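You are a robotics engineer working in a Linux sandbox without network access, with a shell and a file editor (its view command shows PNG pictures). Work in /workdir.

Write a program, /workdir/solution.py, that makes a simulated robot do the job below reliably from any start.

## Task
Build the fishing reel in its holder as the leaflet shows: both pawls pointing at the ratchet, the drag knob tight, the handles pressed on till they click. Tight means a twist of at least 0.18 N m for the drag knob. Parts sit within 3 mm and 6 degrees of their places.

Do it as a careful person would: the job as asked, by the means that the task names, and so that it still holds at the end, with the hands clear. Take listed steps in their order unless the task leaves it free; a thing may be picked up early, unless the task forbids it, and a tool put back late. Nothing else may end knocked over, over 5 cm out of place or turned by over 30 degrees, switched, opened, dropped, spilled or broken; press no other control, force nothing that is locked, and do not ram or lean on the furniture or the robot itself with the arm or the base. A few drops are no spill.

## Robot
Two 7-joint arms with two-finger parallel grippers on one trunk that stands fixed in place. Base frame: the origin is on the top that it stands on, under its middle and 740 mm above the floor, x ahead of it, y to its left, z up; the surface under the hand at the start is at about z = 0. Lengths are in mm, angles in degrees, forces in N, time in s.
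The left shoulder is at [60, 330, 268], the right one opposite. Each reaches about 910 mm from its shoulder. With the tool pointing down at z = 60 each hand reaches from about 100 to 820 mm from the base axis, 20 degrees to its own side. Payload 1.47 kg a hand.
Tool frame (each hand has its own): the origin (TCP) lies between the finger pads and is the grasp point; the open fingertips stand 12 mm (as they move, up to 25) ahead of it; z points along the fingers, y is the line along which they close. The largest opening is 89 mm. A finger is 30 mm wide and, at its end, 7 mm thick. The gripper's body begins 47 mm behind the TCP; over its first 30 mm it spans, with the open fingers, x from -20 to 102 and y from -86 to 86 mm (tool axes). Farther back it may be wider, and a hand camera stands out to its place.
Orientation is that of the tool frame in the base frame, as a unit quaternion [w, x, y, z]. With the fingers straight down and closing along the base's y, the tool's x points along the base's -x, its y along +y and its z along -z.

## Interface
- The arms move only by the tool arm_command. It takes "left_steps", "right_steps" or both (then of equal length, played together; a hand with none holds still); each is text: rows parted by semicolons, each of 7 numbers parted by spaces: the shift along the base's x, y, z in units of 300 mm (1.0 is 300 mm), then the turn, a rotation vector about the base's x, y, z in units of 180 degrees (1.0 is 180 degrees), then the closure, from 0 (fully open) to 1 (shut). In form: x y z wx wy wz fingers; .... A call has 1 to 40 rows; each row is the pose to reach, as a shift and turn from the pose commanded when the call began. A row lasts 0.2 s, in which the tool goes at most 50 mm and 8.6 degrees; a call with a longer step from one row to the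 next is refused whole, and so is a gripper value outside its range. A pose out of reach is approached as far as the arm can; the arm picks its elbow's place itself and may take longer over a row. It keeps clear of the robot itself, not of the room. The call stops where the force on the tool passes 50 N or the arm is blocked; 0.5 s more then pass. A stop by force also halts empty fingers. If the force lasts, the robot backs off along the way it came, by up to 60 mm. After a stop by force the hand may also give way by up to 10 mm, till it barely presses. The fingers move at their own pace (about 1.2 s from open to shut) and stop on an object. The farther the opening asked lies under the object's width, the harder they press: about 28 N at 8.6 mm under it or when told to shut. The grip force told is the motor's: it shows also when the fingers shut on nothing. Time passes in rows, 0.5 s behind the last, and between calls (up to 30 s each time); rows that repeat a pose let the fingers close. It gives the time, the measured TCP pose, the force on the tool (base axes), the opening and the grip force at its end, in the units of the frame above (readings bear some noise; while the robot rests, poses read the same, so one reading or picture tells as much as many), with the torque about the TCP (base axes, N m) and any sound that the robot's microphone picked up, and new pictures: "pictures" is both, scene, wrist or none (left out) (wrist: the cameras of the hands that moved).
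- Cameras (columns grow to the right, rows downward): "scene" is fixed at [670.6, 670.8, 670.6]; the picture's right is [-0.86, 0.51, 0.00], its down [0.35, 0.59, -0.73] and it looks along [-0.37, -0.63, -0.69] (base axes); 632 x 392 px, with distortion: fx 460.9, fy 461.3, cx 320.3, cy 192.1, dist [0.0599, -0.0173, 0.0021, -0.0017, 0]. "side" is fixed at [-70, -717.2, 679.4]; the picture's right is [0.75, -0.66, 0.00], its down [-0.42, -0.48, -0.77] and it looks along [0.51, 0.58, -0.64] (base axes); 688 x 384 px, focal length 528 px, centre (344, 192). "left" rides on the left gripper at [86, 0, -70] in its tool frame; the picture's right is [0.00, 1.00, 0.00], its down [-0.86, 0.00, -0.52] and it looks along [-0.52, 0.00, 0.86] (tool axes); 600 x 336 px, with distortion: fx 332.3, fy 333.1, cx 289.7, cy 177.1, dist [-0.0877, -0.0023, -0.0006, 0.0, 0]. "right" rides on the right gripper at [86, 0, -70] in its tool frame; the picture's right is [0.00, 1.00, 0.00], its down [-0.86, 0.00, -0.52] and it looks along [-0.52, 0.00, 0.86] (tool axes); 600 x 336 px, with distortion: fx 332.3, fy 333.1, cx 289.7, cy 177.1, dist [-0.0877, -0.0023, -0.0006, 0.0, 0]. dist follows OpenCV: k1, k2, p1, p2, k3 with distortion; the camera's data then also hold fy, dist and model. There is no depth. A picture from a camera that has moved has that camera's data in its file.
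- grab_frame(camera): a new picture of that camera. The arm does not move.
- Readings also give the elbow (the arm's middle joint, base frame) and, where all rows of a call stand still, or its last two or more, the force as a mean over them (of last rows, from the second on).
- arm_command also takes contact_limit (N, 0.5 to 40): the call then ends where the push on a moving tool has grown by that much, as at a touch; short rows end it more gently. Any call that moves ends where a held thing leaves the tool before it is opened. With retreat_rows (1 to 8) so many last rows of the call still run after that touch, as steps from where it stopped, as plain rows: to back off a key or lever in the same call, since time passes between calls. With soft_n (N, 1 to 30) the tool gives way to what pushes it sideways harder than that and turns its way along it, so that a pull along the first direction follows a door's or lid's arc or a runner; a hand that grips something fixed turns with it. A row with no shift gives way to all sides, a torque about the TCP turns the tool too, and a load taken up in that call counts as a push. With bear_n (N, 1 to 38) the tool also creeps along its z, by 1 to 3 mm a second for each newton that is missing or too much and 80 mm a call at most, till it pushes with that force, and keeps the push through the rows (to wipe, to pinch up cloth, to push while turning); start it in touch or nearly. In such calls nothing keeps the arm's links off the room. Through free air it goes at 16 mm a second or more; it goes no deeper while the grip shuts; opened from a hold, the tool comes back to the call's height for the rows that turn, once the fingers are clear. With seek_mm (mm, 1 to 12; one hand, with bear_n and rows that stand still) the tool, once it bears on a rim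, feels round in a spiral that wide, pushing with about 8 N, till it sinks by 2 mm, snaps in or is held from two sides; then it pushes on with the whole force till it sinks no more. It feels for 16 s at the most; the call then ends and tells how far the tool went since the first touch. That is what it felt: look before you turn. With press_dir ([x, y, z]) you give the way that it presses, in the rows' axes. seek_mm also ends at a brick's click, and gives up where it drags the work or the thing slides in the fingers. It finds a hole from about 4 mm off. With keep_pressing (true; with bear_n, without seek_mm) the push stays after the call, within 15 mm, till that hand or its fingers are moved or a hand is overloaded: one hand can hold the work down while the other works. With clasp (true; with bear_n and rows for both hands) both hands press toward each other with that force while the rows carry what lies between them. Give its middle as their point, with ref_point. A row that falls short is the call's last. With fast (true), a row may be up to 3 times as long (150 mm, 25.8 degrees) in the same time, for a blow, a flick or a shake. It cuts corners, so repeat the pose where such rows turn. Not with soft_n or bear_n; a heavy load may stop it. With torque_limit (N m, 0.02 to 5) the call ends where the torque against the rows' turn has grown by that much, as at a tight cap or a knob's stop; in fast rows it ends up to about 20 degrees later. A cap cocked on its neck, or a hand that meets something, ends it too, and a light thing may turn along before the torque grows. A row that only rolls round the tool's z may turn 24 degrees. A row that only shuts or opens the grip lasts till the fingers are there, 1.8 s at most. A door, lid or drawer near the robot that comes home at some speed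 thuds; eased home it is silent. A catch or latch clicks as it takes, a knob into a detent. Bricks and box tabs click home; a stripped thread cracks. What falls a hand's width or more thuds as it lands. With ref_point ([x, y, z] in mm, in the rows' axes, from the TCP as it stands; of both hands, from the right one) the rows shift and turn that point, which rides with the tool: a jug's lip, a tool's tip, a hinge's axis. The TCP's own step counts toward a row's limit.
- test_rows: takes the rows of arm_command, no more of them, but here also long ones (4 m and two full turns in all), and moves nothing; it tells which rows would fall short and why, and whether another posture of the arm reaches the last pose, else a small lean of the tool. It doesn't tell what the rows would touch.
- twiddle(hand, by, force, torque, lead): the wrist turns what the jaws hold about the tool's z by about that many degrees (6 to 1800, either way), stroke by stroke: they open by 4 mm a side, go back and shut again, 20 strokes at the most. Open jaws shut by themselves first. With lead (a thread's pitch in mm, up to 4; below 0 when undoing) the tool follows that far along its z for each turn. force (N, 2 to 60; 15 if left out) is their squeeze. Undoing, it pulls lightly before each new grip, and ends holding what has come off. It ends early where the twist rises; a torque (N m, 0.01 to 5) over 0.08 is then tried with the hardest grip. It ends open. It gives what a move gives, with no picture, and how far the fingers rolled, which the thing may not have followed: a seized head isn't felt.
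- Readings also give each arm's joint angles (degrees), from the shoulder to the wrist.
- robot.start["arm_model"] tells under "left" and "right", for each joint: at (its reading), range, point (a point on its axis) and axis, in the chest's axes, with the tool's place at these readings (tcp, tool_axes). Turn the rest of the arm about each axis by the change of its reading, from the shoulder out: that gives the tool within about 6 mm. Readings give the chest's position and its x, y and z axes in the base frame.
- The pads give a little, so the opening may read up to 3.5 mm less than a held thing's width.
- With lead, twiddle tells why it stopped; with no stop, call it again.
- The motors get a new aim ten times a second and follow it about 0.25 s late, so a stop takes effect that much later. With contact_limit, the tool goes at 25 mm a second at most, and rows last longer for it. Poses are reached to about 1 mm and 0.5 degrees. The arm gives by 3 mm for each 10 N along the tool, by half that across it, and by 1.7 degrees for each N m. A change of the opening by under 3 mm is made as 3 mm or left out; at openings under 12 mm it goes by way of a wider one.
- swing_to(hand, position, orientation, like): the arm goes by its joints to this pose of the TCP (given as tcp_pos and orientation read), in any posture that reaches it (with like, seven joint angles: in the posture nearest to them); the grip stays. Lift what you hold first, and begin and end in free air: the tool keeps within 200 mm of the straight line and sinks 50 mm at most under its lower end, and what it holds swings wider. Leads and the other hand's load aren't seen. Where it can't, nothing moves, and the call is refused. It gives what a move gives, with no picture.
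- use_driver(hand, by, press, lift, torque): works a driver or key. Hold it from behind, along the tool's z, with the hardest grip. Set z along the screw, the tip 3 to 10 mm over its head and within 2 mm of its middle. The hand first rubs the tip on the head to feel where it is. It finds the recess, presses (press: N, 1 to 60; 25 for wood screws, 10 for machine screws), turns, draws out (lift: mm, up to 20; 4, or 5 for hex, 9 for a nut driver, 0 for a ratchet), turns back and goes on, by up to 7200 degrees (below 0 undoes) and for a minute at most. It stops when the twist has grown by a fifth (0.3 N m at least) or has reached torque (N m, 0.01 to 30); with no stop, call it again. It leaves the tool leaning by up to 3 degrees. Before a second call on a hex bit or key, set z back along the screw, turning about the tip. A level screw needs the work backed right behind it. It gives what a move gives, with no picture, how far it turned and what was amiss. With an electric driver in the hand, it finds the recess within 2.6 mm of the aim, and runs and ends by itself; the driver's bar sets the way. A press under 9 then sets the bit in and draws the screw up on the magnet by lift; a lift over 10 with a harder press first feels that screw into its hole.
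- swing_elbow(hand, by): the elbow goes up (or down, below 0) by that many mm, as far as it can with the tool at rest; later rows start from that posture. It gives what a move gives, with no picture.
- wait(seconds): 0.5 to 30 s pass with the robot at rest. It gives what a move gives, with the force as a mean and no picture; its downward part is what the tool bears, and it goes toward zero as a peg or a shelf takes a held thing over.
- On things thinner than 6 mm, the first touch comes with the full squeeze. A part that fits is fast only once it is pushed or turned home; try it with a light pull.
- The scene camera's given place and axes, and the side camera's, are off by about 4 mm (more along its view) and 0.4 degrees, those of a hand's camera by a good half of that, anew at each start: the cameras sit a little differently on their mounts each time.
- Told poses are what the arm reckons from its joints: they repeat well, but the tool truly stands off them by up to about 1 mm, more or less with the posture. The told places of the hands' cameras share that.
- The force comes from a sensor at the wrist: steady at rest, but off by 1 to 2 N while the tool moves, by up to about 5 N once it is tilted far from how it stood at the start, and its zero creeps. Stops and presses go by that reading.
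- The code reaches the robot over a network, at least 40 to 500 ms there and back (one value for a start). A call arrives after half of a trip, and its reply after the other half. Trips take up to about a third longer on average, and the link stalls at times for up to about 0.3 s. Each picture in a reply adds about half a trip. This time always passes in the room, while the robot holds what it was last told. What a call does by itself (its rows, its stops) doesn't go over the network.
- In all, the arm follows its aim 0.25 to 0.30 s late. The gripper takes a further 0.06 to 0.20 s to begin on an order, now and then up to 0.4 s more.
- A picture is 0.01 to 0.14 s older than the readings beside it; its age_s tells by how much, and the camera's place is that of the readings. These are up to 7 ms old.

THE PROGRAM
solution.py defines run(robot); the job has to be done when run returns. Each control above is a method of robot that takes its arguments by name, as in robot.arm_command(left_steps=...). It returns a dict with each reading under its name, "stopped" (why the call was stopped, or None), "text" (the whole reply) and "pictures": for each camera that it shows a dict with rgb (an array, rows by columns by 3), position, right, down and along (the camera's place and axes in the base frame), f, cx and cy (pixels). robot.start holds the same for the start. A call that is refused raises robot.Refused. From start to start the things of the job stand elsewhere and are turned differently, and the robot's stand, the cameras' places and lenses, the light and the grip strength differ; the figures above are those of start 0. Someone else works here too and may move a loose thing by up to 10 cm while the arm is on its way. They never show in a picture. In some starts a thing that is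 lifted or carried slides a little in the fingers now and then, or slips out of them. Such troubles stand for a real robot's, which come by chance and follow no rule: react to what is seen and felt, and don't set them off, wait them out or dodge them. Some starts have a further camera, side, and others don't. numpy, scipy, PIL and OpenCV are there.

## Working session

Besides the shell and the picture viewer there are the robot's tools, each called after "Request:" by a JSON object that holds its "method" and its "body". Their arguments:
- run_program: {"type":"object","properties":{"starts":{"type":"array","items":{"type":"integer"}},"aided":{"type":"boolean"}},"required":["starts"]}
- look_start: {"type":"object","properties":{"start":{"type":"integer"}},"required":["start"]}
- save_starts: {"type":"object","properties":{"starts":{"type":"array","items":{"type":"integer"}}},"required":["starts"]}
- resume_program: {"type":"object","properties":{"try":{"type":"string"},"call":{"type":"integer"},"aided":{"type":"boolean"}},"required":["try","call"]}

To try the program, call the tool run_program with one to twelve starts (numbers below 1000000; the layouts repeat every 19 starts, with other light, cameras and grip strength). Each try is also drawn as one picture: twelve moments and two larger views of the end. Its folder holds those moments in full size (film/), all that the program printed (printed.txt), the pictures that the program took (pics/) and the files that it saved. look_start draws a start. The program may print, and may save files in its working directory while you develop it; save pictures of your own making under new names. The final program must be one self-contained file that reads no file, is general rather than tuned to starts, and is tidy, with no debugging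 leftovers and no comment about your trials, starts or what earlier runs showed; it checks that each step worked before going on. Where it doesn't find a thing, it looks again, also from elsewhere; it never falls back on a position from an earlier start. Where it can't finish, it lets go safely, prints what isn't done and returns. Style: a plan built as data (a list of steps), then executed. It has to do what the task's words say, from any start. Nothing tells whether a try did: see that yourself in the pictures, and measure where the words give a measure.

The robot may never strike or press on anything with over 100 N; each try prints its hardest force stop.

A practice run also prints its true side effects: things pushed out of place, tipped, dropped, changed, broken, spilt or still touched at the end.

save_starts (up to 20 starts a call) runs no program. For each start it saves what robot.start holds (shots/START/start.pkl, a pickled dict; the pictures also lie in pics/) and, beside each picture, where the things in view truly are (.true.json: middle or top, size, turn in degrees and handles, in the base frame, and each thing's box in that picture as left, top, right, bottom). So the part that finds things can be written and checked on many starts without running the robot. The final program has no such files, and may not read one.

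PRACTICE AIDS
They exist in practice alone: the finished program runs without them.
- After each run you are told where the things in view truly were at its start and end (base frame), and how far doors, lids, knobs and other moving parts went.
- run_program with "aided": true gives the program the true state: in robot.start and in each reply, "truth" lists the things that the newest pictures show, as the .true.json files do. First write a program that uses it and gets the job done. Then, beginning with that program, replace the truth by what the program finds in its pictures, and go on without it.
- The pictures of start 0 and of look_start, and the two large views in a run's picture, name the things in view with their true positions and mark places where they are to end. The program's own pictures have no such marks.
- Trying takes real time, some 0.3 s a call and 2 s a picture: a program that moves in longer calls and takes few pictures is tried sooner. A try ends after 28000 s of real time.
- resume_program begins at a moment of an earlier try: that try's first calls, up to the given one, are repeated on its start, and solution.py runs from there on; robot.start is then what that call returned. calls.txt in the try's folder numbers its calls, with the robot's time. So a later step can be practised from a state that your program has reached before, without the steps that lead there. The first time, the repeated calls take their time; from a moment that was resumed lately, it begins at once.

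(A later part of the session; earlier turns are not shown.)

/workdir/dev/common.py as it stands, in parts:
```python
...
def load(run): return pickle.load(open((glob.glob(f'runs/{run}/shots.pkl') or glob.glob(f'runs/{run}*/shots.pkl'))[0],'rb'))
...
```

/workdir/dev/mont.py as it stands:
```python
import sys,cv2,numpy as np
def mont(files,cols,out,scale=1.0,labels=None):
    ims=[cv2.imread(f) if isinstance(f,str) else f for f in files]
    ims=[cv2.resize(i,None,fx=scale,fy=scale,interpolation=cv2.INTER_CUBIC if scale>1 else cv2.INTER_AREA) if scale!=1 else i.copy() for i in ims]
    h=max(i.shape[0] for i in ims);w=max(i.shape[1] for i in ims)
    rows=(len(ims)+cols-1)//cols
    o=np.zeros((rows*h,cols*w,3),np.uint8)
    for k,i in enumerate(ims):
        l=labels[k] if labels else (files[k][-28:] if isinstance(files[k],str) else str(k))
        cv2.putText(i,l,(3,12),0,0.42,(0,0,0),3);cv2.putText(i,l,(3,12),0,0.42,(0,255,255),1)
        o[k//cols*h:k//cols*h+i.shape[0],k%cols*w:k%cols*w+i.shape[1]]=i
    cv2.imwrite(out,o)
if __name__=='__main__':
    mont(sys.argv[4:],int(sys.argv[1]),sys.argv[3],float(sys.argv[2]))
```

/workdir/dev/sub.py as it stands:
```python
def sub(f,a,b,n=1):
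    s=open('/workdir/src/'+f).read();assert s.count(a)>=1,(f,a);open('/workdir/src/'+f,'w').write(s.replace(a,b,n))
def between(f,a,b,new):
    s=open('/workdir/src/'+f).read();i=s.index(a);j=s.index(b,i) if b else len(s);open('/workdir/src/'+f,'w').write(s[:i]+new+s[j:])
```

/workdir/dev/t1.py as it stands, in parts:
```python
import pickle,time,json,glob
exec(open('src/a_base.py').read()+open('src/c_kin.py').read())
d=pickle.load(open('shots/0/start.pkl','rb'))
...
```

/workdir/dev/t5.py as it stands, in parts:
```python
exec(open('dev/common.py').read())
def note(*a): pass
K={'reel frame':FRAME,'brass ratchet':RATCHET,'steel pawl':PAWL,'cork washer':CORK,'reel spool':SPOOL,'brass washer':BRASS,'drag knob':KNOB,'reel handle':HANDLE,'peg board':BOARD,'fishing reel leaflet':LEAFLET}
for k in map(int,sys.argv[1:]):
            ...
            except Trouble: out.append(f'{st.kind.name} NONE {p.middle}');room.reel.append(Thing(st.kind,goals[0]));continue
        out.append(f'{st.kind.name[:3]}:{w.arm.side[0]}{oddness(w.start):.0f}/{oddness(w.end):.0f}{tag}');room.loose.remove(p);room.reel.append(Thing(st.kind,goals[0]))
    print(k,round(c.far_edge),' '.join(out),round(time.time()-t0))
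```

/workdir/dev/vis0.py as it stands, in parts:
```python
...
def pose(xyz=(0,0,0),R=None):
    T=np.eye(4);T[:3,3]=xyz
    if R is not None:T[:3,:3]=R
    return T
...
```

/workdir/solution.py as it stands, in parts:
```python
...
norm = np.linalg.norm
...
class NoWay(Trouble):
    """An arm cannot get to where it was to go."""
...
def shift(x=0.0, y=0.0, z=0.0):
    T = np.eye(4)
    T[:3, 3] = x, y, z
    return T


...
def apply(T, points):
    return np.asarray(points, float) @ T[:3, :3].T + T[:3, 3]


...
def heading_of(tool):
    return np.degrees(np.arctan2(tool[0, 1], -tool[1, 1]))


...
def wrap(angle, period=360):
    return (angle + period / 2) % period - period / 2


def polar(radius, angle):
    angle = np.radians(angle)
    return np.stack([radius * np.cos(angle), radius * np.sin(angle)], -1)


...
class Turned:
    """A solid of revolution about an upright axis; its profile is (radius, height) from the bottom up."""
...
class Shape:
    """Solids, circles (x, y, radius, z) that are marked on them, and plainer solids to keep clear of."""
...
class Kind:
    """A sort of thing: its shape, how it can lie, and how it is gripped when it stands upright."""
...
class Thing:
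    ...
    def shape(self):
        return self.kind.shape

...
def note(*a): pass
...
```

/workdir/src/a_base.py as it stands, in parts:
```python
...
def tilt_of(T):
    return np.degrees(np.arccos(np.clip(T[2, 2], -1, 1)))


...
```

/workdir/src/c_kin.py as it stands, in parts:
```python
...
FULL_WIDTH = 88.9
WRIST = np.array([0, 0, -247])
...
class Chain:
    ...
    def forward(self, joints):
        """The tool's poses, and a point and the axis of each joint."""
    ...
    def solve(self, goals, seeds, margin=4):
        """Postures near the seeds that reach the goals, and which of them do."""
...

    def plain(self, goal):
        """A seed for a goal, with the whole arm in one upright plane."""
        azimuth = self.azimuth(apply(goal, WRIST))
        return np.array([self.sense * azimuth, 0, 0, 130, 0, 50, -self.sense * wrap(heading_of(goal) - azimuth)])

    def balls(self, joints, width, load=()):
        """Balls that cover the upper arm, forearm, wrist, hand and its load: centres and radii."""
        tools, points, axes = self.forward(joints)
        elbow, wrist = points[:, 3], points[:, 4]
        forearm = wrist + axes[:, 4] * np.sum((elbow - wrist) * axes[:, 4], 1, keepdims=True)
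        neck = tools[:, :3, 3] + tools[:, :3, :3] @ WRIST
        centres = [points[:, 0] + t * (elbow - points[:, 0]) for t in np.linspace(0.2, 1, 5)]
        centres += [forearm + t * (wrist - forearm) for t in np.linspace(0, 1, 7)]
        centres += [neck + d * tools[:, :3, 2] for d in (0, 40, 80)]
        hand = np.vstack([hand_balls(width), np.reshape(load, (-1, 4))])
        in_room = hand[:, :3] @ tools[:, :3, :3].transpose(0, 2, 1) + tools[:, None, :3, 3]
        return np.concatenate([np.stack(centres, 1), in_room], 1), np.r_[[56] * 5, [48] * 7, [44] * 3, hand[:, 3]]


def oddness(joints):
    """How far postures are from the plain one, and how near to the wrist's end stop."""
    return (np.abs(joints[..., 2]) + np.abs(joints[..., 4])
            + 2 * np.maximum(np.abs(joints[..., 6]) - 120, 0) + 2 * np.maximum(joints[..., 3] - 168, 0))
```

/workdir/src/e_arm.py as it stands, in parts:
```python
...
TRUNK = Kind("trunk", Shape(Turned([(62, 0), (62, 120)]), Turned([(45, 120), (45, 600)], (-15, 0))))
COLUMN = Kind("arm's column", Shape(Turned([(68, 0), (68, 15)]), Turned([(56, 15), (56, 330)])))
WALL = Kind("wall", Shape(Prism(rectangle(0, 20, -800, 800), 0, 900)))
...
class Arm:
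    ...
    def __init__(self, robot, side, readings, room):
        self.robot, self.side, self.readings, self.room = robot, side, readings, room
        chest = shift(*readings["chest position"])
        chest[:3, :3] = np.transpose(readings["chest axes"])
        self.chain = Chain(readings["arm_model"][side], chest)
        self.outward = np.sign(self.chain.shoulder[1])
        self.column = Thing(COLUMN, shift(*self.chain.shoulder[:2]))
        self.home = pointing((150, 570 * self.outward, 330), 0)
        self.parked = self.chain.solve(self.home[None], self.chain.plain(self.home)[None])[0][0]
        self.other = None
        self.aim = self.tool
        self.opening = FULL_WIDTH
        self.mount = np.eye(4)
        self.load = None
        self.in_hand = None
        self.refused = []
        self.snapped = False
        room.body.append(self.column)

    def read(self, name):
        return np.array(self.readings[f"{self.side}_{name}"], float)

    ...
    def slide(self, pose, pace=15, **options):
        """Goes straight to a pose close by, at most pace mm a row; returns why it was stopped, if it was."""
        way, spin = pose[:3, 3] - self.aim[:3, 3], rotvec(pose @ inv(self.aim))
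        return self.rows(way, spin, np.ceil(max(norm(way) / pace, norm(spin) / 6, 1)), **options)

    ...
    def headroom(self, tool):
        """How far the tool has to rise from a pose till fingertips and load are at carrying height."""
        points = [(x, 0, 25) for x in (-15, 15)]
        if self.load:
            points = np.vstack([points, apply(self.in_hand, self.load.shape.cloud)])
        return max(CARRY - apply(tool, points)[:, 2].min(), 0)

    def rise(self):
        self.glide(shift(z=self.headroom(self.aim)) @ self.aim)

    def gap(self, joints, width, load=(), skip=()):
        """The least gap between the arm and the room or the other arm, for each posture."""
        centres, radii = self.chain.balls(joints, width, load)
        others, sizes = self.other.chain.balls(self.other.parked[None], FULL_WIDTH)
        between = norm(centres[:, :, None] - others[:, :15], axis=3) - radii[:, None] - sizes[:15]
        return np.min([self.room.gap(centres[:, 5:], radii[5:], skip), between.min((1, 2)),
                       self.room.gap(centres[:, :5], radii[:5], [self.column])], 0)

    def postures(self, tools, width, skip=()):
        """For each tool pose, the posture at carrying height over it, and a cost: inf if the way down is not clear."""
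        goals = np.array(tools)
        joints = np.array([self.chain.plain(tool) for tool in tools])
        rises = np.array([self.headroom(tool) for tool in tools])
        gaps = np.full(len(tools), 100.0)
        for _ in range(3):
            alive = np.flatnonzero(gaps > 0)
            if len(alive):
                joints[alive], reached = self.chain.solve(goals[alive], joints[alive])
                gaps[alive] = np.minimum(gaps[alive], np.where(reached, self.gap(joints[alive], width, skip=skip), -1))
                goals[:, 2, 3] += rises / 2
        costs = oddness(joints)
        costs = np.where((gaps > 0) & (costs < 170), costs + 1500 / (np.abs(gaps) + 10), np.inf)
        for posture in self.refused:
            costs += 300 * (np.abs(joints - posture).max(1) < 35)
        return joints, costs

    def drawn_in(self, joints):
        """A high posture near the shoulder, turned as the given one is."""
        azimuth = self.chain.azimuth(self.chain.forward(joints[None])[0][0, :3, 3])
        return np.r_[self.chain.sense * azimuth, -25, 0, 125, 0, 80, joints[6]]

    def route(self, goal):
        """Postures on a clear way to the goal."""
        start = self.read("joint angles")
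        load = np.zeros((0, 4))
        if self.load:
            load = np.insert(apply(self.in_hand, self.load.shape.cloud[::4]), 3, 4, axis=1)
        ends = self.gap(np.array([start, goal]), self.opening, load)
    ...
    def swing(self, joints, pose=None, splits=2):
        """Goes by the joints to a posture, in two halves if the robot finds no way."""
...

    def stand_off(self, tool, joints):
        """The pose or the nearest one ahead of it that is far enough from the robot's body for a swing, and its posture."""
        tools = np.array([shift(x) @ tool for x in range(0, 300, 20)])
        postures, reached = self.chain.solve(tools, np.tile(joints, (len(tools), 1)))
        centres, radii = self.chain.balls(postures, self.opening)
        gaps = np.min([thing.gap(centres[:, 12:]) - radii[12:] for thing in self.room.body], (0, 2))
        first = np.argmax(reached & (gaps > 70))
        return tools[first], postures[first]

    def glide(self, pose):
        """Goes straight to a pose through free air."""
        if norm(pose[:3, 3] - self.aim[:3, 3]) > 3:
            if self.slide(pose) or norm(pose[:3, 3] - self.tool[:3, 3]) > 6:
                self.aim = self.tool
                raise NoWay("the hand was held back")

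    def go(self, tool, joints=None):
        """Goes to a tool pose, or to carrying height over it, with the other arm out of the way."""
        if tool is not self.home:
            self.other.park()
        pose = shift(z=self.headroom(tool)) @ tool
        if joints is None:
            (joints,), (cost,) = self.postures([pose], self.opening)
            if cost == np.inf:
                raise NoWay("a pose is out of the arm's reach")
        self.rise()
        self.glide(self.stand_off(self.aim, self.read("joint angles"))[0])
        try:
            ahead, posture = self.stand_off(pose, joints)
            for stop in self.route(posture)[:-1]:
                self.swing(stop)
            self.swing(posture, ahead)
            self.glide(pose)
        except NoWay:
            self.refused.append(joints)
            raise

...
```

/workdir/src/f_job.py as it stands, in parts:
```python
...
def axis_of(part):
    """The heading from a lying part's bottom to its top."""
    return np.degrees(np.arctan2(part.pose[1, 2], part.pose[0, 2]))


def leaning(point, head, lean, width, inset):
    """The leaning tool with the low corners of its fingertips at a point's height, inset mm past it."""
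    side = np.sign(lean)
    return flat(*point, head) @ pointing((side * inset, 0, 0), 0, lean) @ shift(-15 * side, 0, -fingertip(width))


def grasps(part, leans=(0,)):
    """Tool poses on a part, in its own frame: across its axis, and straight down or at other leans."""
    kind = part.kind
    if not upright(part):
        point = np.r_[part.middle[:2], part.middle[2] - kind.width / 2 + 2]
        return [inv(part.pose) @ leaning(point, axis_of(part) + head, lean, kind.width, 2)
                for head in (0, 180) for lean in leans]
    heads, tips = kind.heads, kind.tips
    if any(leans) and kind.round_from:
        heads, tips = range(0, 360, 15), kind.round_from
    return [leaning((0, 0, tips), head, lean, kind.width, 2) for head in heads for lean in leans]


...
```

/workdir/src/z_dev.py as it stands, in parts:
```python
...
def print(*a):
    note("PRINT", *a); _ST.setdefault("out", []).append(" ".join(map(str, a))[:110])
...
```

View /workdir/dev/o.png

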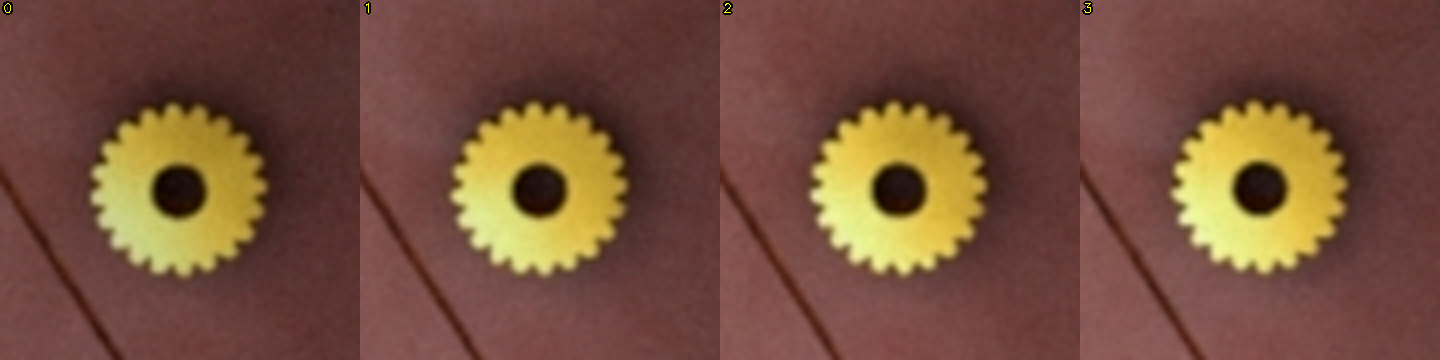

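```bash
cd /workdir && cat dev/e6.py | head -70; cat runs/018_start17/printed.txt | cut -c1-200 | head -50; python3 - <<'E'
import pickle,json,glob,numpy as np
for k in range(19):
    T={}
    for f in glob.glob(f'shots/{k}/pics/*.true.json')+glob.glob(f'shots/{k}/*.true.json'):
        d=json.load(open(f))
        for t in (d if isinstance(d,list) else d.get('things',d.get('truth',[]))): T[(t['name'],tuple(t['centre']))]=t
    out=[]
    for t in T.values():
        c=np.array(t['centre']);r=min(np.hypot(c[0]-60,c[1]-s*330) for s in (1,-1))
        if r<215: out.append(f"{t['name'].split()[-1]} {c[0]:.0f},{c[1]:.0f} r{r:.0f}")
    print(k,out)
E
```

```text
import pickle,time
SH=[];LOG=[]
def run(robot):
    st={'r':robot.start};r=robot.start;chest=shift(*r['chest position'])
    C={s:Chain(r['arm_model'][s],chest) for s in('left','right')}
    def swing(side,T):
        q=C[side].postures(T,0)
        if not len(q): q=C[side].postures(T,1)
        x=Rotation.from_matrix(T[:3,:3]).as_quat();t=time.time()
        st['r']=robot.swing_to(hand=side,position=[float(v) for v in T[:3,3]],orientation=[float(v) for v in (x[3],*x[:3])],like=[float(v) for v in q[0]])
    def look(side,tag):
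        g=robot.grab_frame(camera=side);r=st['r']
        SH.append(dict(tag=tag,side=side,pic=g['pictures'][side],p=r[side+'_tcp_pos'],q=r[side+'_orientation'],w=r[side+'_width'],J=r[side+'_joint angles'],truth=g.get('truth')))
    up={s+'_steps':';'.join('0 0 %f 0 0 0 0'%((350-r[s+'_tcp_pos'][2])/300*k/4) for k in(1,2,3,4)) for s in C}
    r=robot.arm_command(**up)
    park={s:pointing((149,k*574,320),0) for s,k in(('left',1),('right',-1))}
    swing('left',park['left'])
    H=np.array(HH[round(robot.start['left_tcp_pos'][0])]) if 0 else np.array([375,-50,16.])
    def view(side,dist,head,lean):
        T=pointing((0,0,0),head,lean);T[:3,3]=H-apply(T,np.array([86.,0,-70])+dist*np.array([-.5171,0,.8559]))-[0,0,0];T[:2,3]+=polar(-dist*0.1,head);swing(side,T);look(side,'holder')
    for side,k in(('right',1),('left',-1)):
        for d,h,l in((200,0,0),(200,100,0),(200,-60,0),(220,170,0),(230,0,-31),(230,110,-31),(380,20,-31),(380,110,-10),(170,45,10)):
            view(side,d,k*h,l)
        rng=np.random.default_rng(1);T=pointing((375,-50,130),30*k);swing(side,T);cmd=T[:3,3].copy()
        def go(d,n,tag,hold=0,**kw):
            d=np.array(d,float);cmd[:]+=d
            st['r']=r=robot.arm_command(**{side+'_steps':';'.join('%f %f %f 0 0 0 0'%tuple(d*min(i,n)/n/300) for i in range(1,n+1+hold))},**kw)
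            LOG.append((side,tag,d,np.array(r[side+'_tcp_pos'])-cmd,r[side+'_orientation'],r['clock']))
        go((0,0,0),1,'still');go((0,0,0),3,'still')
        for i in range(6): go((*rng.normal(0,.5,2),0),1,'lat',1)
        for i in range(6): go((*rng.normal(0,.5,2),-6),1,'lat+z',1)
        for i in range(6): go((*rng.normal(0,.5,2),6),3,'lat+z slow',0)
        for i in range(3):
            go((0,0,-60),30,'desc2');go((0,0,0),2,'still');go((0,0,60),2,'up',1)
        for i in range(2):
            go((0,0,-60),30,'desc2 cl',contact_limit=3);go((0,0,0),2,'still');go((0,0,60),2,'up',1)
        for i in range(5): go((0,0,-3),2,'desc3 cl',contact_limit=3)
        for i in range(5): go((0.3,0,0),1,'x.3')
        for i in range(4): go((0,0,-3),2,'desc3 cl hold',2,contact_limit=3)
        go((0,0,150),4,'up');swing(side,park[side])
    pickle.dump(SH,open('shots.pkl','wb'));pickle.dump(LOG,open('log.pkl','wb'))
0 ['spool 215,-217 r192', 'handle 271,-356 r213']
1 ['knob 246,-233 r210', 'handle 212,-341 r152']
2 ['pawl 268,353 r209']
3 ['handle 206,-269 r158']
4 ['pawl 219,280 r167', 'spool 221,-240 r184']
5 []
6 ['ratchet 186,185 r192']
7 ['handle 205,-230 r176']
8 ['pawl 211,264 r165', 'spool 207,-401 r163']
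9 ['ratchet 45,229 r102', 'pawl 151,216 r146', 'pawl 231,219 r204', 'spool 249,-280 r196', 'handle 72,-214 r117']
10 ['pawl 188,308 r130']
11 []
12 ['spool 164,-217 r154']
13 ['ratchet 36,153 r179', 'pawl 269,289 r213', 'spool 250,-283 r196']
14 ['pawl 239,302 r181', 'handle 262,-318 r202']
15 ['handle 165,-253 r130']
16 ['ratchet 146,185 r169', 'handle 158,-243 r131', 'handle 245,-387 r194']
17 ['frame 209,182 r210']
18 ['frame 254,257 r207', 'spool 120,-142 r197', 'handle 186,-234 r158']
```

```bash
cd /workdir && awk '/^def run/{c++} c>=2' runs/018_start17/solution.py | tail -60; ls runs/018_start17; cut -c1-230 runs/018_start17/log.txt | head -70
```

```text
calls.txt
film
film.png
log.txt
pics
printed.txt
solution.py
swing (0, 0, 0) [  40.  -11.  -36.  143.  171.  -46. -168.] True -> [  45.  -12.  -39.  144.  169.  -46. -166.]
own dz0 at [ 190. -330.  135.] r=130 trunk 292/275 L 558/558 R 30/11 | the arm would meet the robot's body
own dz-125 at [ 195. -330.   10.] r=135 trunk 282/269 L 570/550 R 35/16 | the arm would meet the robot's body
  swings 190:1 170:1 155:1 140:1 125:0 110:0
swing (0, 90, 0) [ 40. -11. -35. 143. 171. -46. 102.] True -> [ 36. -11. -31. 143. 172. -46. 100.]
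own dz0 at [ 195. -330.  135.] r=135 trunk 293/239 L 560/502 R 35/20 | the arm would meet the robot's body
own dz-125 at [ 210. -330.   10.] r=150 trunk 289/229 L 574/499 R 48/34 | the arm would meet the robot's body
  swings 190:1 170:1 155:1 140:1 125:0 110:0
swing (0, 150, 0) [ 40. -11. -35. 143. 171. -46.  42.] True -> [ 39. -11. -34. 143. 171. -46.  41.]
own dz0 at [ 210. -330.  135.] r=150 trunk 298/243 L 566/537 R 50/3 | the arm would meet the robot's body
own dz-125 at [ 225. -330.   10.] r=165 trunk 297/230 L 577/532 R 60/14 | the arm would meet the robot's body
  swings 190:1 170:1 155:1 140:0 125:0 110:0
swing (60, 60, 0) [107. -12. -51. 145. 171. -45. 171.] True -> [ 57. -46.   3. 170.   3.  56.  -2.]
own dz0 at [ 128. -213.  135.] r=135 trunk 197/180 L 435/417 R 33/18 | the arm would meet the robot's body
own dz-125 at [ 150. -174.   10.] r=180 trunk 167/136 L 398/377 R 75/59 | the arm would meet the robot's body
  swings 190:1 170:1 155:1 140:1 125:0 110:0
swing (60, -30, 0) [100. -11. -35. 143. 171. -46. -78.] True -> [ 98. -11. -33. 143. 171. -46. -79.]
own dz0 at [ 123. -222.  135.] r=125 trunk 113/159 L 380/449 R 25/10 | the arm would meet the robot's body
own dz-125 at [ 130. -209.   10.] r=140 trunk 122/127 L 371/429 R 40/25 | the arm would meet the robot's body
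  swings 190:1 170:1 155:1 140:1 125:0 110:0
swing (60, 60, 25) [ 24.  17.  34. 126. 171. -65. 171.] True -> [ 57. -18.   3. 150.   1.  73.  -1.]
own dz0 at [ 105. -252.  135.] r=90 trunk 192/169 L 396/432 R 57/5 | the arm would meet the robot's body
own dz-125 at [ 100. -261.   10.] r=80 trunk 161/154 L 381/416 R 53/-2 | the arm would meet the robot's body
  swings 190:1 170:1 155:1 140:1 125:1 110:1
swing (-40, -40, 0) [   0.  -11.  -36.  143.  171.  -46. -168.] True -> [   5.  -12.  -39.  144.  169.  -46. -166.]
own dz0 at [ 156. -410.  135.] r=125 trunk 265/336 L 636/640 R 25/6 | the arm would meet the robot's body
own dz-125 at [ 160. -414.   10.] r=130 trunk 340/324 L 650/637 R 30/11 | the arm would meet the robot's body
  swings 190:1 170:1 155:1 140:1 125:0 110:0
plain 260 0 0 dz0 at [ 75.   0. 135.] r=330 trunk 1/-18 L 230/215 R 127/215 | every row is in reach
plain 260 0 0 dz-125 at [90.  0. 10.] r=331 trunk 16/-35 L 231/211 R 119/211 | the arm would meet the robot's body
plain 260 -100 0 dz0 at [  75. -100.  135.] r=230 trunk 46/35 L 330/315 R 52/116 | every row is in reach
plain 260 -100 0 dz-125 at [  75. -100.   10.] r=230 trunk 41/14 L 330/308 R 31/115 | every row is in reach
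plain 260 0 90 dz0 at [ 75.   0. 135.] r=330 trunk 1/-14 L 230/156 R 127/211 | every row is in reach
plain 260 0 90 dz-125 at [110.   0.  10.] r=334 trunk 31/-11 L 234/161 R 121/215 | the arm would meet the robot's body
plain 260 130 0 dz0 at [125. 130. 135.] r=465 trunk 30/90 L 110/98 R 214/350 | the arm would meet the other arm
plain 260 130 0 dz-125 at [ 75. 130.  10.] r=460 trunk -3/37 L 100/86 R 207/337 | every row is in reach
plain 300 250 0 dz0 at [235. 250. 135.] r=606 trunk 77/246 L 92/79 R 243/493 | the arm would meet the other arm
plain 300 250 0 dz-125 at [215. 250.  10.] r=600 trunk 67/219 L 74/62 R 245/478 | the arm would meet the other arm
plain 300 330 0 dz0 at [245. 330. 135.] r=685 trunk 70/308 L 85/66 R 229/572 | the arm would meet the other arm
plain 300 330 0 dz-125 at [230. 330.  10.] r=682 trunk 64/290 L 64/51 R 238/559 | the arm would meet the other arm
```

```bash
cd /workdir && cat > /tmp/p1.py <<'E'
exec(open('dev/sub.py').read())
between('c_kin.py','    def plain(self, goal):','    def balls(','''    def seeds(self, goal):
        """Postures to solve from: with the whole arm in one upright plane and, near the shoulder, the wrist turned over."""
        azimuth = self.azimuth(apply(goal, WRIST))
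        swivel, roll = self.sense * azimuth, -self.sense * wrap(heading_of(goal) - azimuth)
        seeds = [(swivel, 0, 0, 130, 0, 50, roll)]
        if norm(goal[:2, 3] - self.shoulder[:2]) < 260:
            seeds += [(swivel + 20 * side, 0, -15 * side, 140, 170 * side, -40, wrap(roll + 180)) for side in (-1, 1)]
        return np.array(seeds)

''')
between('c_kin.py','def oddness(',None,'''def oddness(joints):
    """How far postures are from the plain one or from that with the wrist turned over, and how near to end stops."""
    _, _, upper, elbow, fore, _, roll = np.abs(joints).T
    return upper + np.minimum(fore, 200 - fore) + 2 * np.maximum(roll - 120, 0) + 6 * np.maximum(elbow - 163, 0)


''')
sub('e_arm.py','''COLUMN = Kind("arm's column", Shape(Turned([(68, 0), (68, 15)]), Turned([(56, 15), (56, 330)])))''',
'''COLUMN = Kind("arm's column", Shape(Turned([(68, 0), (68, 15)]), Turned([(56, 15), (56, 330)]),
                                    bulk=[Turned([(68, 0), (68, 190)]), Turned([(98, 190), (98, 340)])]))''')
sub('e_arm.py','self.chain.solve(self.home[None], self.chain.plain(self.home)[None])[0][0]','self.chain.solve(self.home[None], self.chain.seeds(self.home)[:1])[0][0]')
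between('e_arm.py','    def rise(self):','    def drawn_in(','''    def rise(self):
        """Goes straight up to carrying height."""
        if self.headroom(self.aim) > 3:
            self.slide(shift(z=self.headroom(self.aim)) @ self.aim)
            if self.headroom(self.tool) > 6:
                self.aim = self.tool
            if self.headroom(self.tool) > 40:
                raise NoWay("the hand was held back")

    def gap(self, joints, width, load=(), skip=()):
        """The least gap between the arm and the room or the other arm, which is given a wide berth, for each posture."""
        centres, radii = self.chain.balls(joints, width, load)
        others, sizes = self.other.chain.balls(self.other.parked[None], FULL_WIDTH)
        between = norm(centres[:, :, None] - others[:, :15], axis=3) - radii[:, None] - sizes[:15]
        return np.min([self.room.gap(centres[:, 5:], radii[5:], skip), between.min((1, 2)) - 90,
                       (self.other.column.gap(centres) - radii).min(1) - 60,
                       self.room.gap(centres[:, :5], radii[:5], [self.column])], 0)

    def postures(self, tools, width, skip=()):
        """For each tool pose, the posture at carrying height over it, and a cost: inf if the way down is not clear."""
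        seeds = [self.chain.seeds(tool) for tool in tools]
        owner = np.repeat(np.arange(len(tools)), list(map(len, seeds)))
        goals, joints = np.array(tools)[owner], np.vstack(seeds)
        rises = np.array([self.headroom(tool) for tool in tools])[owner]
        gaps = np.full(len(goals), 100.0)
        for _ in range(3):
            alive = np.flatnonzero(gaps > 0)
            if len(alive):
                joints[alive], reached = self.chain.solve(goals[alive], joints[alive])
                gaps[alive] = np.minimum(gaps[alive], np.where(reached, self.gap(joints[alive], width, skip=skip), -1))
                goals[:, 2, 3] += rises / 2
        costs = oddness(joints)
        costs = np.where((gaps > 0) & (costs < 170) & (np.abs(joints[:, 6]) < 165),
                         costs + 1500 / (np.abs(gaps) + 10), np.inf)
        for posture in self.refused:
            costs += 300 * (np.abs(joints - posture).max(1) < 25)
        best = np.lexsort((costs, owner))[np.searchsorted(owner, np.arange(len(tools)))]
        return joints[best], costs[best]

''')
between('e_arm.py','    def drawn_in(','    def swing(','''    def stops_by(self, joints):
        """Postures to pass by on the way to or from one: none, one farther out from the shoulder, and one drawn in high."""
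        tool = self.chain.forward(joints[None])[0][0]
        azimuth = self.chain.azimuth(tool[:3, 3])
        (out,), (reached,) = self.chain.solve((shift(*polar(100, azimuth), 40) @ tool)[None], joints[None])
        roll = -self.chain.sense * np.clip(wrap(heading_of(tool) - azimuth), -160, 160)
        return [[], [out][:int(reached)], [np.array([self.chain.sense * azimuth, -25, 0, 125, 0, 80, roll])]]

    def route(self, goal):
        """Postures on a clear way to the goal."""
        start = self.read("joint angles")
        load = np.zeros((0, 4))
        if self.load:
            load = np.insert(apply(self.in_hand, self.load.shape.cloud[::4]), 3, 4, axis=1)
        ends = self.gap(np.array([start, goal]), self.opening, load)
        routes = [near + far + [goal] for near in self.stops_by(start) for far in self.stops_by(goal)]
        for stops in sorted(routes, key=len):
            path = np.vstack([np.linspace(a, b, 30) for a, b in zip([start] + stops, stops)])
            if self.gap(path, self.opening, load).min() > min(ends.min() - 2, 12):
                return stops
        note("no way", self.side, start, goal, ends)
        raise NoWay("there is no clear way for the arm")

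''')
between('e_arm.py','    def stand_off(','    def go(','')
between('e_arm.py','        self.glide(self.stand_off','        except NoWay:','''        try:
            for stop in self.route(joints)[:-1]:
                self.swing(stop)
            self.swing(joints, pose)
            note("went", self.side, joints.round(), (self.read("joint angles") - joints).round())
''')
sub('f_job.py','''def leaning(point, head, lean, width, inset):
    """The leaning tool with the low corners of its fingertips at a point's height, inset mm past it."""
    side = np.sign(lean)
''','''def leaning(point, head, lean, width, inset=None):
    """The leaning tool with the low corners of its fingertips at a point's height, inset mm past it."""
    side = np.sign(lean)
    inset = 85 / max(abs(lean), 6) if inset is None else inset
''')
sub('f_job.py','axis_of(part) + head, lean, kind.width, 2)','axis_of(part) + head, lean, kind.width)')
sub('f_job.py','head, lean, kind.width, 2) for head in heads','head, lean, kind.width) for head in heads')
E
python3 /tmp/p1.py && ls runs | grep -c . && sed -n 1,200p dev/t15.py | head -50; ls runs/011_start0; cat runs/011_start0/solution.py | tail -30
```

```text
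42
exec(open('dev/t9.py').read().split("if __name__")[0])
import re
for run in sorted(glob.glob('runs/016_start*')):
    S=pickle.load(open(run+'/shots.pkl','rb'));log=open(run+'/log.txt').read();prev=None;o=[]
    for i,sh in re.findall(r'#(\d+) c\d+ load .*?\] (\d\.\d+)',log):
        s=S[int(i)];v=mkview(s,s['mount']);reel=[Thing(KK[n],p.copy()) for n,p in s['reel']];P0=s['load'][1];kd=KK[s['load'][0]]
        if P0[2,3]<100: continue
        ld=Thing(kd,P0.copy());a=fit([v],[ld],(2,0.3,2,1,4,5*bool(kd.period)),reel,v.tool,(9,7,5,3,2,1.5,1.5))
        d=(inv(v.tool)@ld.pose@inv(inv(v.tool)@P0));m=apply(inv(v.tool),ld.middle)-apply(inv(v.tool),apply(P0,kd.shape.middle))
        if abs(a-float(sh))>.08 or np.abs(m).max()>1.2 or np.abs(rotvec(d)).max()>2: print(run[-7:],i,kd.name,sh,'->%.2f'%a,m.round(1),rotvec(d).round(1))
calls.txt
film
film.png
pics
printed.txt
shots.pkl
solution.py
    return (np.abs(joints[..., 2]) + np.abs(joints[..., 4])
            + 2 * np.maximum(np.abs(joints[..., 6]) - 120, 0) + 2 * np.maximum(joints[..., 3] - 168, 0))


import pickle,time
SH=[]
def run(robot):
    r=robot.start;chest=shift(*r['chest position'])
    C={s:Chain(r['arm_model'][s],chest) for s in('left','right')}
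    def swing(side,T):
        q=C[side].postures(T,0)
        if not len(q): q=C[side].postures(T,1)
        x=Rotation.from_matrix(T[:3,:3]).as_quat();t=time.time()
        r=robot.swing_to(hand=side,position=[float(v) for v in T[:3,3]],orientation=[float(v) for v in (x[3],*x[:3])],like=[float(v) for v in q[0]])
        print(side,r['clock'],round(time.time()-t,1),np.round(np.array(r[side+'_tcp_pos'])-T[:3,3],1),np.round(q[0]),r[side+'_joint angles'],r['stopped'])
        return r
    def look(side,r,tag):
        g=robot.grab_frame(camera=side)
        SH.append(dict(tag=tag,side=side,pic=g['pictures'][side],p=r[side+'_tcp_pos'],q=r[side+'_orientation'],w=r[side+'_width'],J=r[side+'_joint angles'],truth=g.get('truth')))
    up={s+'_steps':';'.join('0 0 %f 0 0 0 0'%((350-r[s+'_tcp_pos'][2])/300*k/4) for k in(1,2,3,4)) for s in C}
    r=robot.arm_command(**up)
    park={s:pointing((60+60,k*(330+300),300),k*80) for s,k in(('left',1),('right',-1))}
    swing('right',park['right'])
    for s,k in(('left',1),('right',-1)):
        for x,y,h in ((450,300,0),(340,430,90),(210,120,-20),(330,40,-90)):
            r=swing(s,pointing((x,k*y,330),k*h,-31));look(s,r,'survey')
        swing(s,park[s])
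    for c in ('scene',):
        g=robot.grab_frame(camera=c);SH.append(dict(tag=c,pic=g['pictures'][c],truth=g.get('truth')))
    pickle.dump(SH,open('shots.pkl','wb'))
```

```bash
cd /workdir && python3 - <<'E'
s=open('dev/t5.py').read()
s=s.replace("""out.append(f'{st.kind.name[:3]}:{w.arm.side[0]}{oddness(w.start):.0f}/{oddness(w.end):.0f}{tag}')""",
"""a=w.arm;rs=[]
        for j0,j1 in((a.parked,w.start),(w.start,w.end)):
            b.readings[a.side+'_joint angles']=j0;a.opening=p.kind.width+8
            try: rs.append(str(len(a.route(j1))))
            except Trouble: rs.append('X')
        out.append(f'{st.kind.name[:3]}:{w.arm.side[0]}{"F"*int(abs(w.start[4])>110)}{oddness(w.start):.0f}/{"F"*int(abs(w.end[4])>110)}{oddness(w.end):.0f}r{"".join(rs)}{tag+("%.0f"%(180-tilt_of(p.pose@w.grasp)) if tag else "")}')""")
open('dev/t5.py','w').write(s)
E
(python3 dev/t5.py 0 1 2 4 5 8 & python3 dev/t5.py 9 10 11 14 15 18; wait) 2>&1 | tail -30
```

```text
0 780 fra:r0/0r11 rat:l0/0r11 paw:l0/45r11 paw:l0/0r11 cor:l0/0r11 spo:rF75/0r11 bra:l0/0r11 dra:r0/0r11 han:rF36/2r11 han:r86/5r11 3
1 730 fra:l0/0r11 rat:r0/0r11 paw:l0/0r11 paw:l3/0r11 cor:l0/0r11 spo:r3/0r11 bra:l0/0r11 dra:l0/0r11 han:rF72/3r12 han:r111/2r11 3
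2 778 fra:r0/0r11 rat:l0/0r11 paw:l1/1r11ASIDE15 paw:l0/0r11 cor:l0/0r11 spo:r0/0r11 bra:l0/0r11 dra:r0/0r11 han:r113/0r11 han:r86/1r11 5
4 772 fra:l0/0r11 rat:l2/0r11ASIDE15 paw:lF70/0r11 paw:l0/0r11 cor:l0/0r11 spo:rF68/0r11 bra:l0/0r11 dra:r0/0r11 han:r104/1r11 han:r105/1r11 12
5 775 fra:r0/0r11 rat:l14/0r11 paw:l0/29r11 paw:l0/0r11 cor:l0/0r11 spo:r0/0r11 bra:l0/0r11 dra:r0/0r11 han:r110/1r11 han:r0/0r11ASIDE0 7
8 732 fra:l0/0r11 rat:r0/0rX1 paw:lF121/0r11 paw:l28/0r11 cor:l0/0r11 spo:rF52/0r11 bra:l0/0r11 dra:r0/0r11 han:r0/0r11 han:r0/0r11ASIDE0 7
9 688 fra:l0/0r12 rat:l10/30r11ASIDE35 paw:lF93/3r11ASIDE15 paw:l1/4r11ASIDE15 cor:l0/0r11 spo:rF80/0r11 bra:l0/0r11 dra:r0/0r11 han:rF56/F65rXXASIDE50 han:r114/1r11 17
10 778 fra:l0/0r11 rat:l0/0r11 paw:l2/2r11ASIDE35 paw:l0/0r11 cor:l0/0r11 spo:r0/0r12 bra:l0/0r11 dra:r0/0r11 han:rF118/1r12 han:r98/1r12 5
11 772 fra:l0/0r11 rat:l9/0r11 paw:l0/0r11 paw:r7/8r21 cor:l0/0r11 spo:r0/0r11 bra:l0/0r11 dra:r0/0r11 han:r119/3r11 han:r0/0r11ASIDE0 6
14 730 fra:r0/0r11 rat:l16/0r11 paw:lF83/0r11 paw:l24/2r11ASIDE25 cor:l0/0r11 spo:r0/0r11 bra:l0/0r11 dra:r0/0r11 han:rF83/1r1X han:r111/1r11 5
15 780 fra:r0/0r11 rat:r19/0r11 paw:r0/0r11 paw:l0/0r11 cor:l0/0r11 spo:r7/0r11 bra:r0/0r11 dra:r0/0r11 han:rF32/1r22 han:rF115/2r11 3
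18 775 fra:lF95/0r11 rat:l9/0r11 paw:l4/0r11 paw:l0/16r11 cor:l0/0r11 spo:rF82/0r11 bra:l0/0r11 dra:r0/0r11 han:l2/2r1X han:rF119/1r11 3
```

```bash
cd /workdir && python3 - <<'E'
s=open('dev/t5.py').read()
s=s.replace("except Trouble: rs.append('X')","""except Trouble:
                rs.append('X')
                if DBG:
                    print(k,st.kind.name,p.middle,np.round(j0),np.round(j1),a.gap(np.array([j0,j1]),a.opening))
                    for n in a.stops_by(j0):
                        for f in a.stops_by(j1):
                            stops=n+f+[j1];path=np.vstack([np.linspace(x,y,30) for x,y in zip([j0]+stops,stops)]);g=a.gap(path,a.opening);i=g.argmin()
                            c,r=a.chain.balls(path[i][None],a.opening);w_=min(((t.gap(c[:,5:])-r[5:]).min(),t.kind.name,int((t.gap(c[:,5:])-r[5:]).argmin())+5) for t in room.things)
                            print('   ',len(n),len(f),i,g.min().round(),w_[0].round(),w_[1:],path[i].round())""").replace("def note(*a): pass","def note(*a): pass\nimport os;DBG=os.environ.get('DBG')")
open('dev/t5.py','w').write(s)
E
(DBG=1 python3 dev/t5.py 8 14 18 > /tmp/a.txt & DBG=1 python3 dev/t5.py 9 > /tmp/b.txt; wait); cat /tmp/a.txt /tmp/b.txt | cut -c1-170
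```

```text
8 ratchet [284.  317.    6.5] [-69. -44.   0. 137.   0.  87. -69.] [ 71.  50.  -0.  58.   0.  72. 119.] [74.98 17.55]
    0 0 21 8.0 8.0 ('leaflet', 25) [32. 24. -0. 80.  0. 76. 67.]
    0 0 21 8.0 8.0 ('leaflet', 25) [32. 24. -0. 80.  0. 76. 67.]
    0 1 50 0.0 60.0 ("arm's column", 15) [ 71.  27.  -0.  79.   0.  74. 119.]
    1 0 49 -19.0 -19.0 ('leaflet', 26) [23. 25. -0. 78.  0. 77. 54.]
    1 0 49 -19.0 -19.0 ('leaflet', 26) [23. 25. -0. 78.  0. 77. 54.]
    1 1 80 0.0 60.0 ("arm's column", 15) [ 71.  27.  -0.  79.   0.  74. 119.]
    1 0 49 -19.0 -19.0 ('leaflet', 30) [23. 24. -0. 81.  0. 75. 54.]
    1 0 49 -19.0 -19.0 ('leaflet', 30) [23. 24. -0. 81.  0. 75. 54.]
    1 1 80 0.0 60.0 ("arm's column", 15) [ 71.  27.  -0.  79.   0.  74. 119.]
9 handle [  72.   -214.      8.18] [-69. -44.   0. 137.  -0.  87. -69.] [150.  17. -21. 145. 165. -67. -14.] [74.87  0.45]
    0 0 25 -64.0 -64.0 ('trunk', 11) [120.   8. -18. 144. 143. -45. -22.]
    0 1 26 -69.0 -69.0 ('trunk', 9) [119.  15. -23. 127. 143. -59. -31.]
    0 1 37 -76.0 -59.0 ('trunk', 11) [104. -15.  -5. 130.  40.  45.  85.]
    1 0 55 -64.0 -64.0 ('trunk', 10) [120.  11. -18. 141. 143. -45. -22.]
    1 1 57 -68.0 -68.0 ('trunk', 9) [127.  19. -23. 126. 149. -65. -29.]
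    1 1 67 -76.0 -59.0 ('trunk', 11) [104. -15.  -5. 130.  40.  45.  85.]
    1 0 55 -59.0 -59.0 ('trunk', 10) [120.  11. -18. 142. 143. -46. -22.]
    1 1 57 -68.0 -68.0 ('trunk', 9) [127.  19. -23. 126. 149. -65. -29.]
    1 1 67 -76.0 -59.0 ('trunk', 11) [104. -15.  -5. 130.  40.  45.  85.]
9 handle [  72.   -214.      8.18] [150.  17. -21. 145. 165. -67. -14.] [ -16.   23.   25.  135. -160.  -67.   23.] [ 0.45 63.72]
    0 0 7 -66.0 -66.0 ('trunk', 11) [110.  18. -10. 143.  87. -67.  -5.]
    0 1 6 -66.0 -66.0 ('trunk', 11) [118.  19. -11. 139.  99. -69.  -4.]
    0 1 10 -67.0 -67.0 ('trunk', 11) [113.   2. -14. 138. 108. -16. -47.]
    1 0 33 -65.0 -65.0 ('trunk', 13) [125.  22. -20. 127. 127. -75. -21.]
    1 1 34 -70.0 -70.0 ('trunk', 9) [121.  23. -18. 125. 116. -76. -18.]
    1 1 36 -69.0 -69.0 ('trunk', 10) [121.  12. -20. 126. 127. -44. -43.]
    1 0 22 -76.0 -59.0 ('trunk', 11) [104. -15.  -5. 130.  40.  45.  85.]
    1 1 22 -76.0 -59.0 ('trunk', 11) [104. -15.  -5. 130.  40.  45.  85.]
    1 1 22 -76.0 -59.0 ('trunk', 11) [104. -15.  -5. 130.  40.  45.  85.]Traceback (most recent call last):
  File "/workdir/dev/t5.py", line 45, in <module>
    print(k,round(c.far_edge),' '.join(out),round(time.time()-t0))
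                  ^^^^^^^^^^
AttributeError: 'numpy.ndarray' object has no attribute 'far_edge'
Traceback (most recent call last):
  File "/workdir/dev/t5.py", line 45, in <module>
    print(k,round(c.far_edge),' '.join(out),round(time.time()-t0))
                  ^^^^^^^^^^
AttributeError: 'numpy.ndarray' object has no attribute 'far_edge'
```

```bash
cd /workdir && sed -i 's/c,r=a.chain.balls(path\[i\]\[None\],a.opening);w_=min(((t.gap(c\[:,5:\])-r\[5:\]).min(),t.kind.name,int((t.gap(c\[:,5:\])/cc,r=a.chain.balls(path[i][None],a.opening);w_=min(((t.gap(cc[:,5:])-r[5:]).min(),t.kind.name,int((t.gap(cc[:,5:])/' dev/t5.py && python3 - <<'E'
import sys;sys.path.insert(0,'dev')
from mont import mont
import cv2,glob
ims=[cv2.imread(glob.glob(f'shots/{k}/pics/*scene.png')[0]) for k in (9,13,18,10,15,16)]
mont(ims,3,'dev/o.png',1)
E
```

```text
(no output)
```

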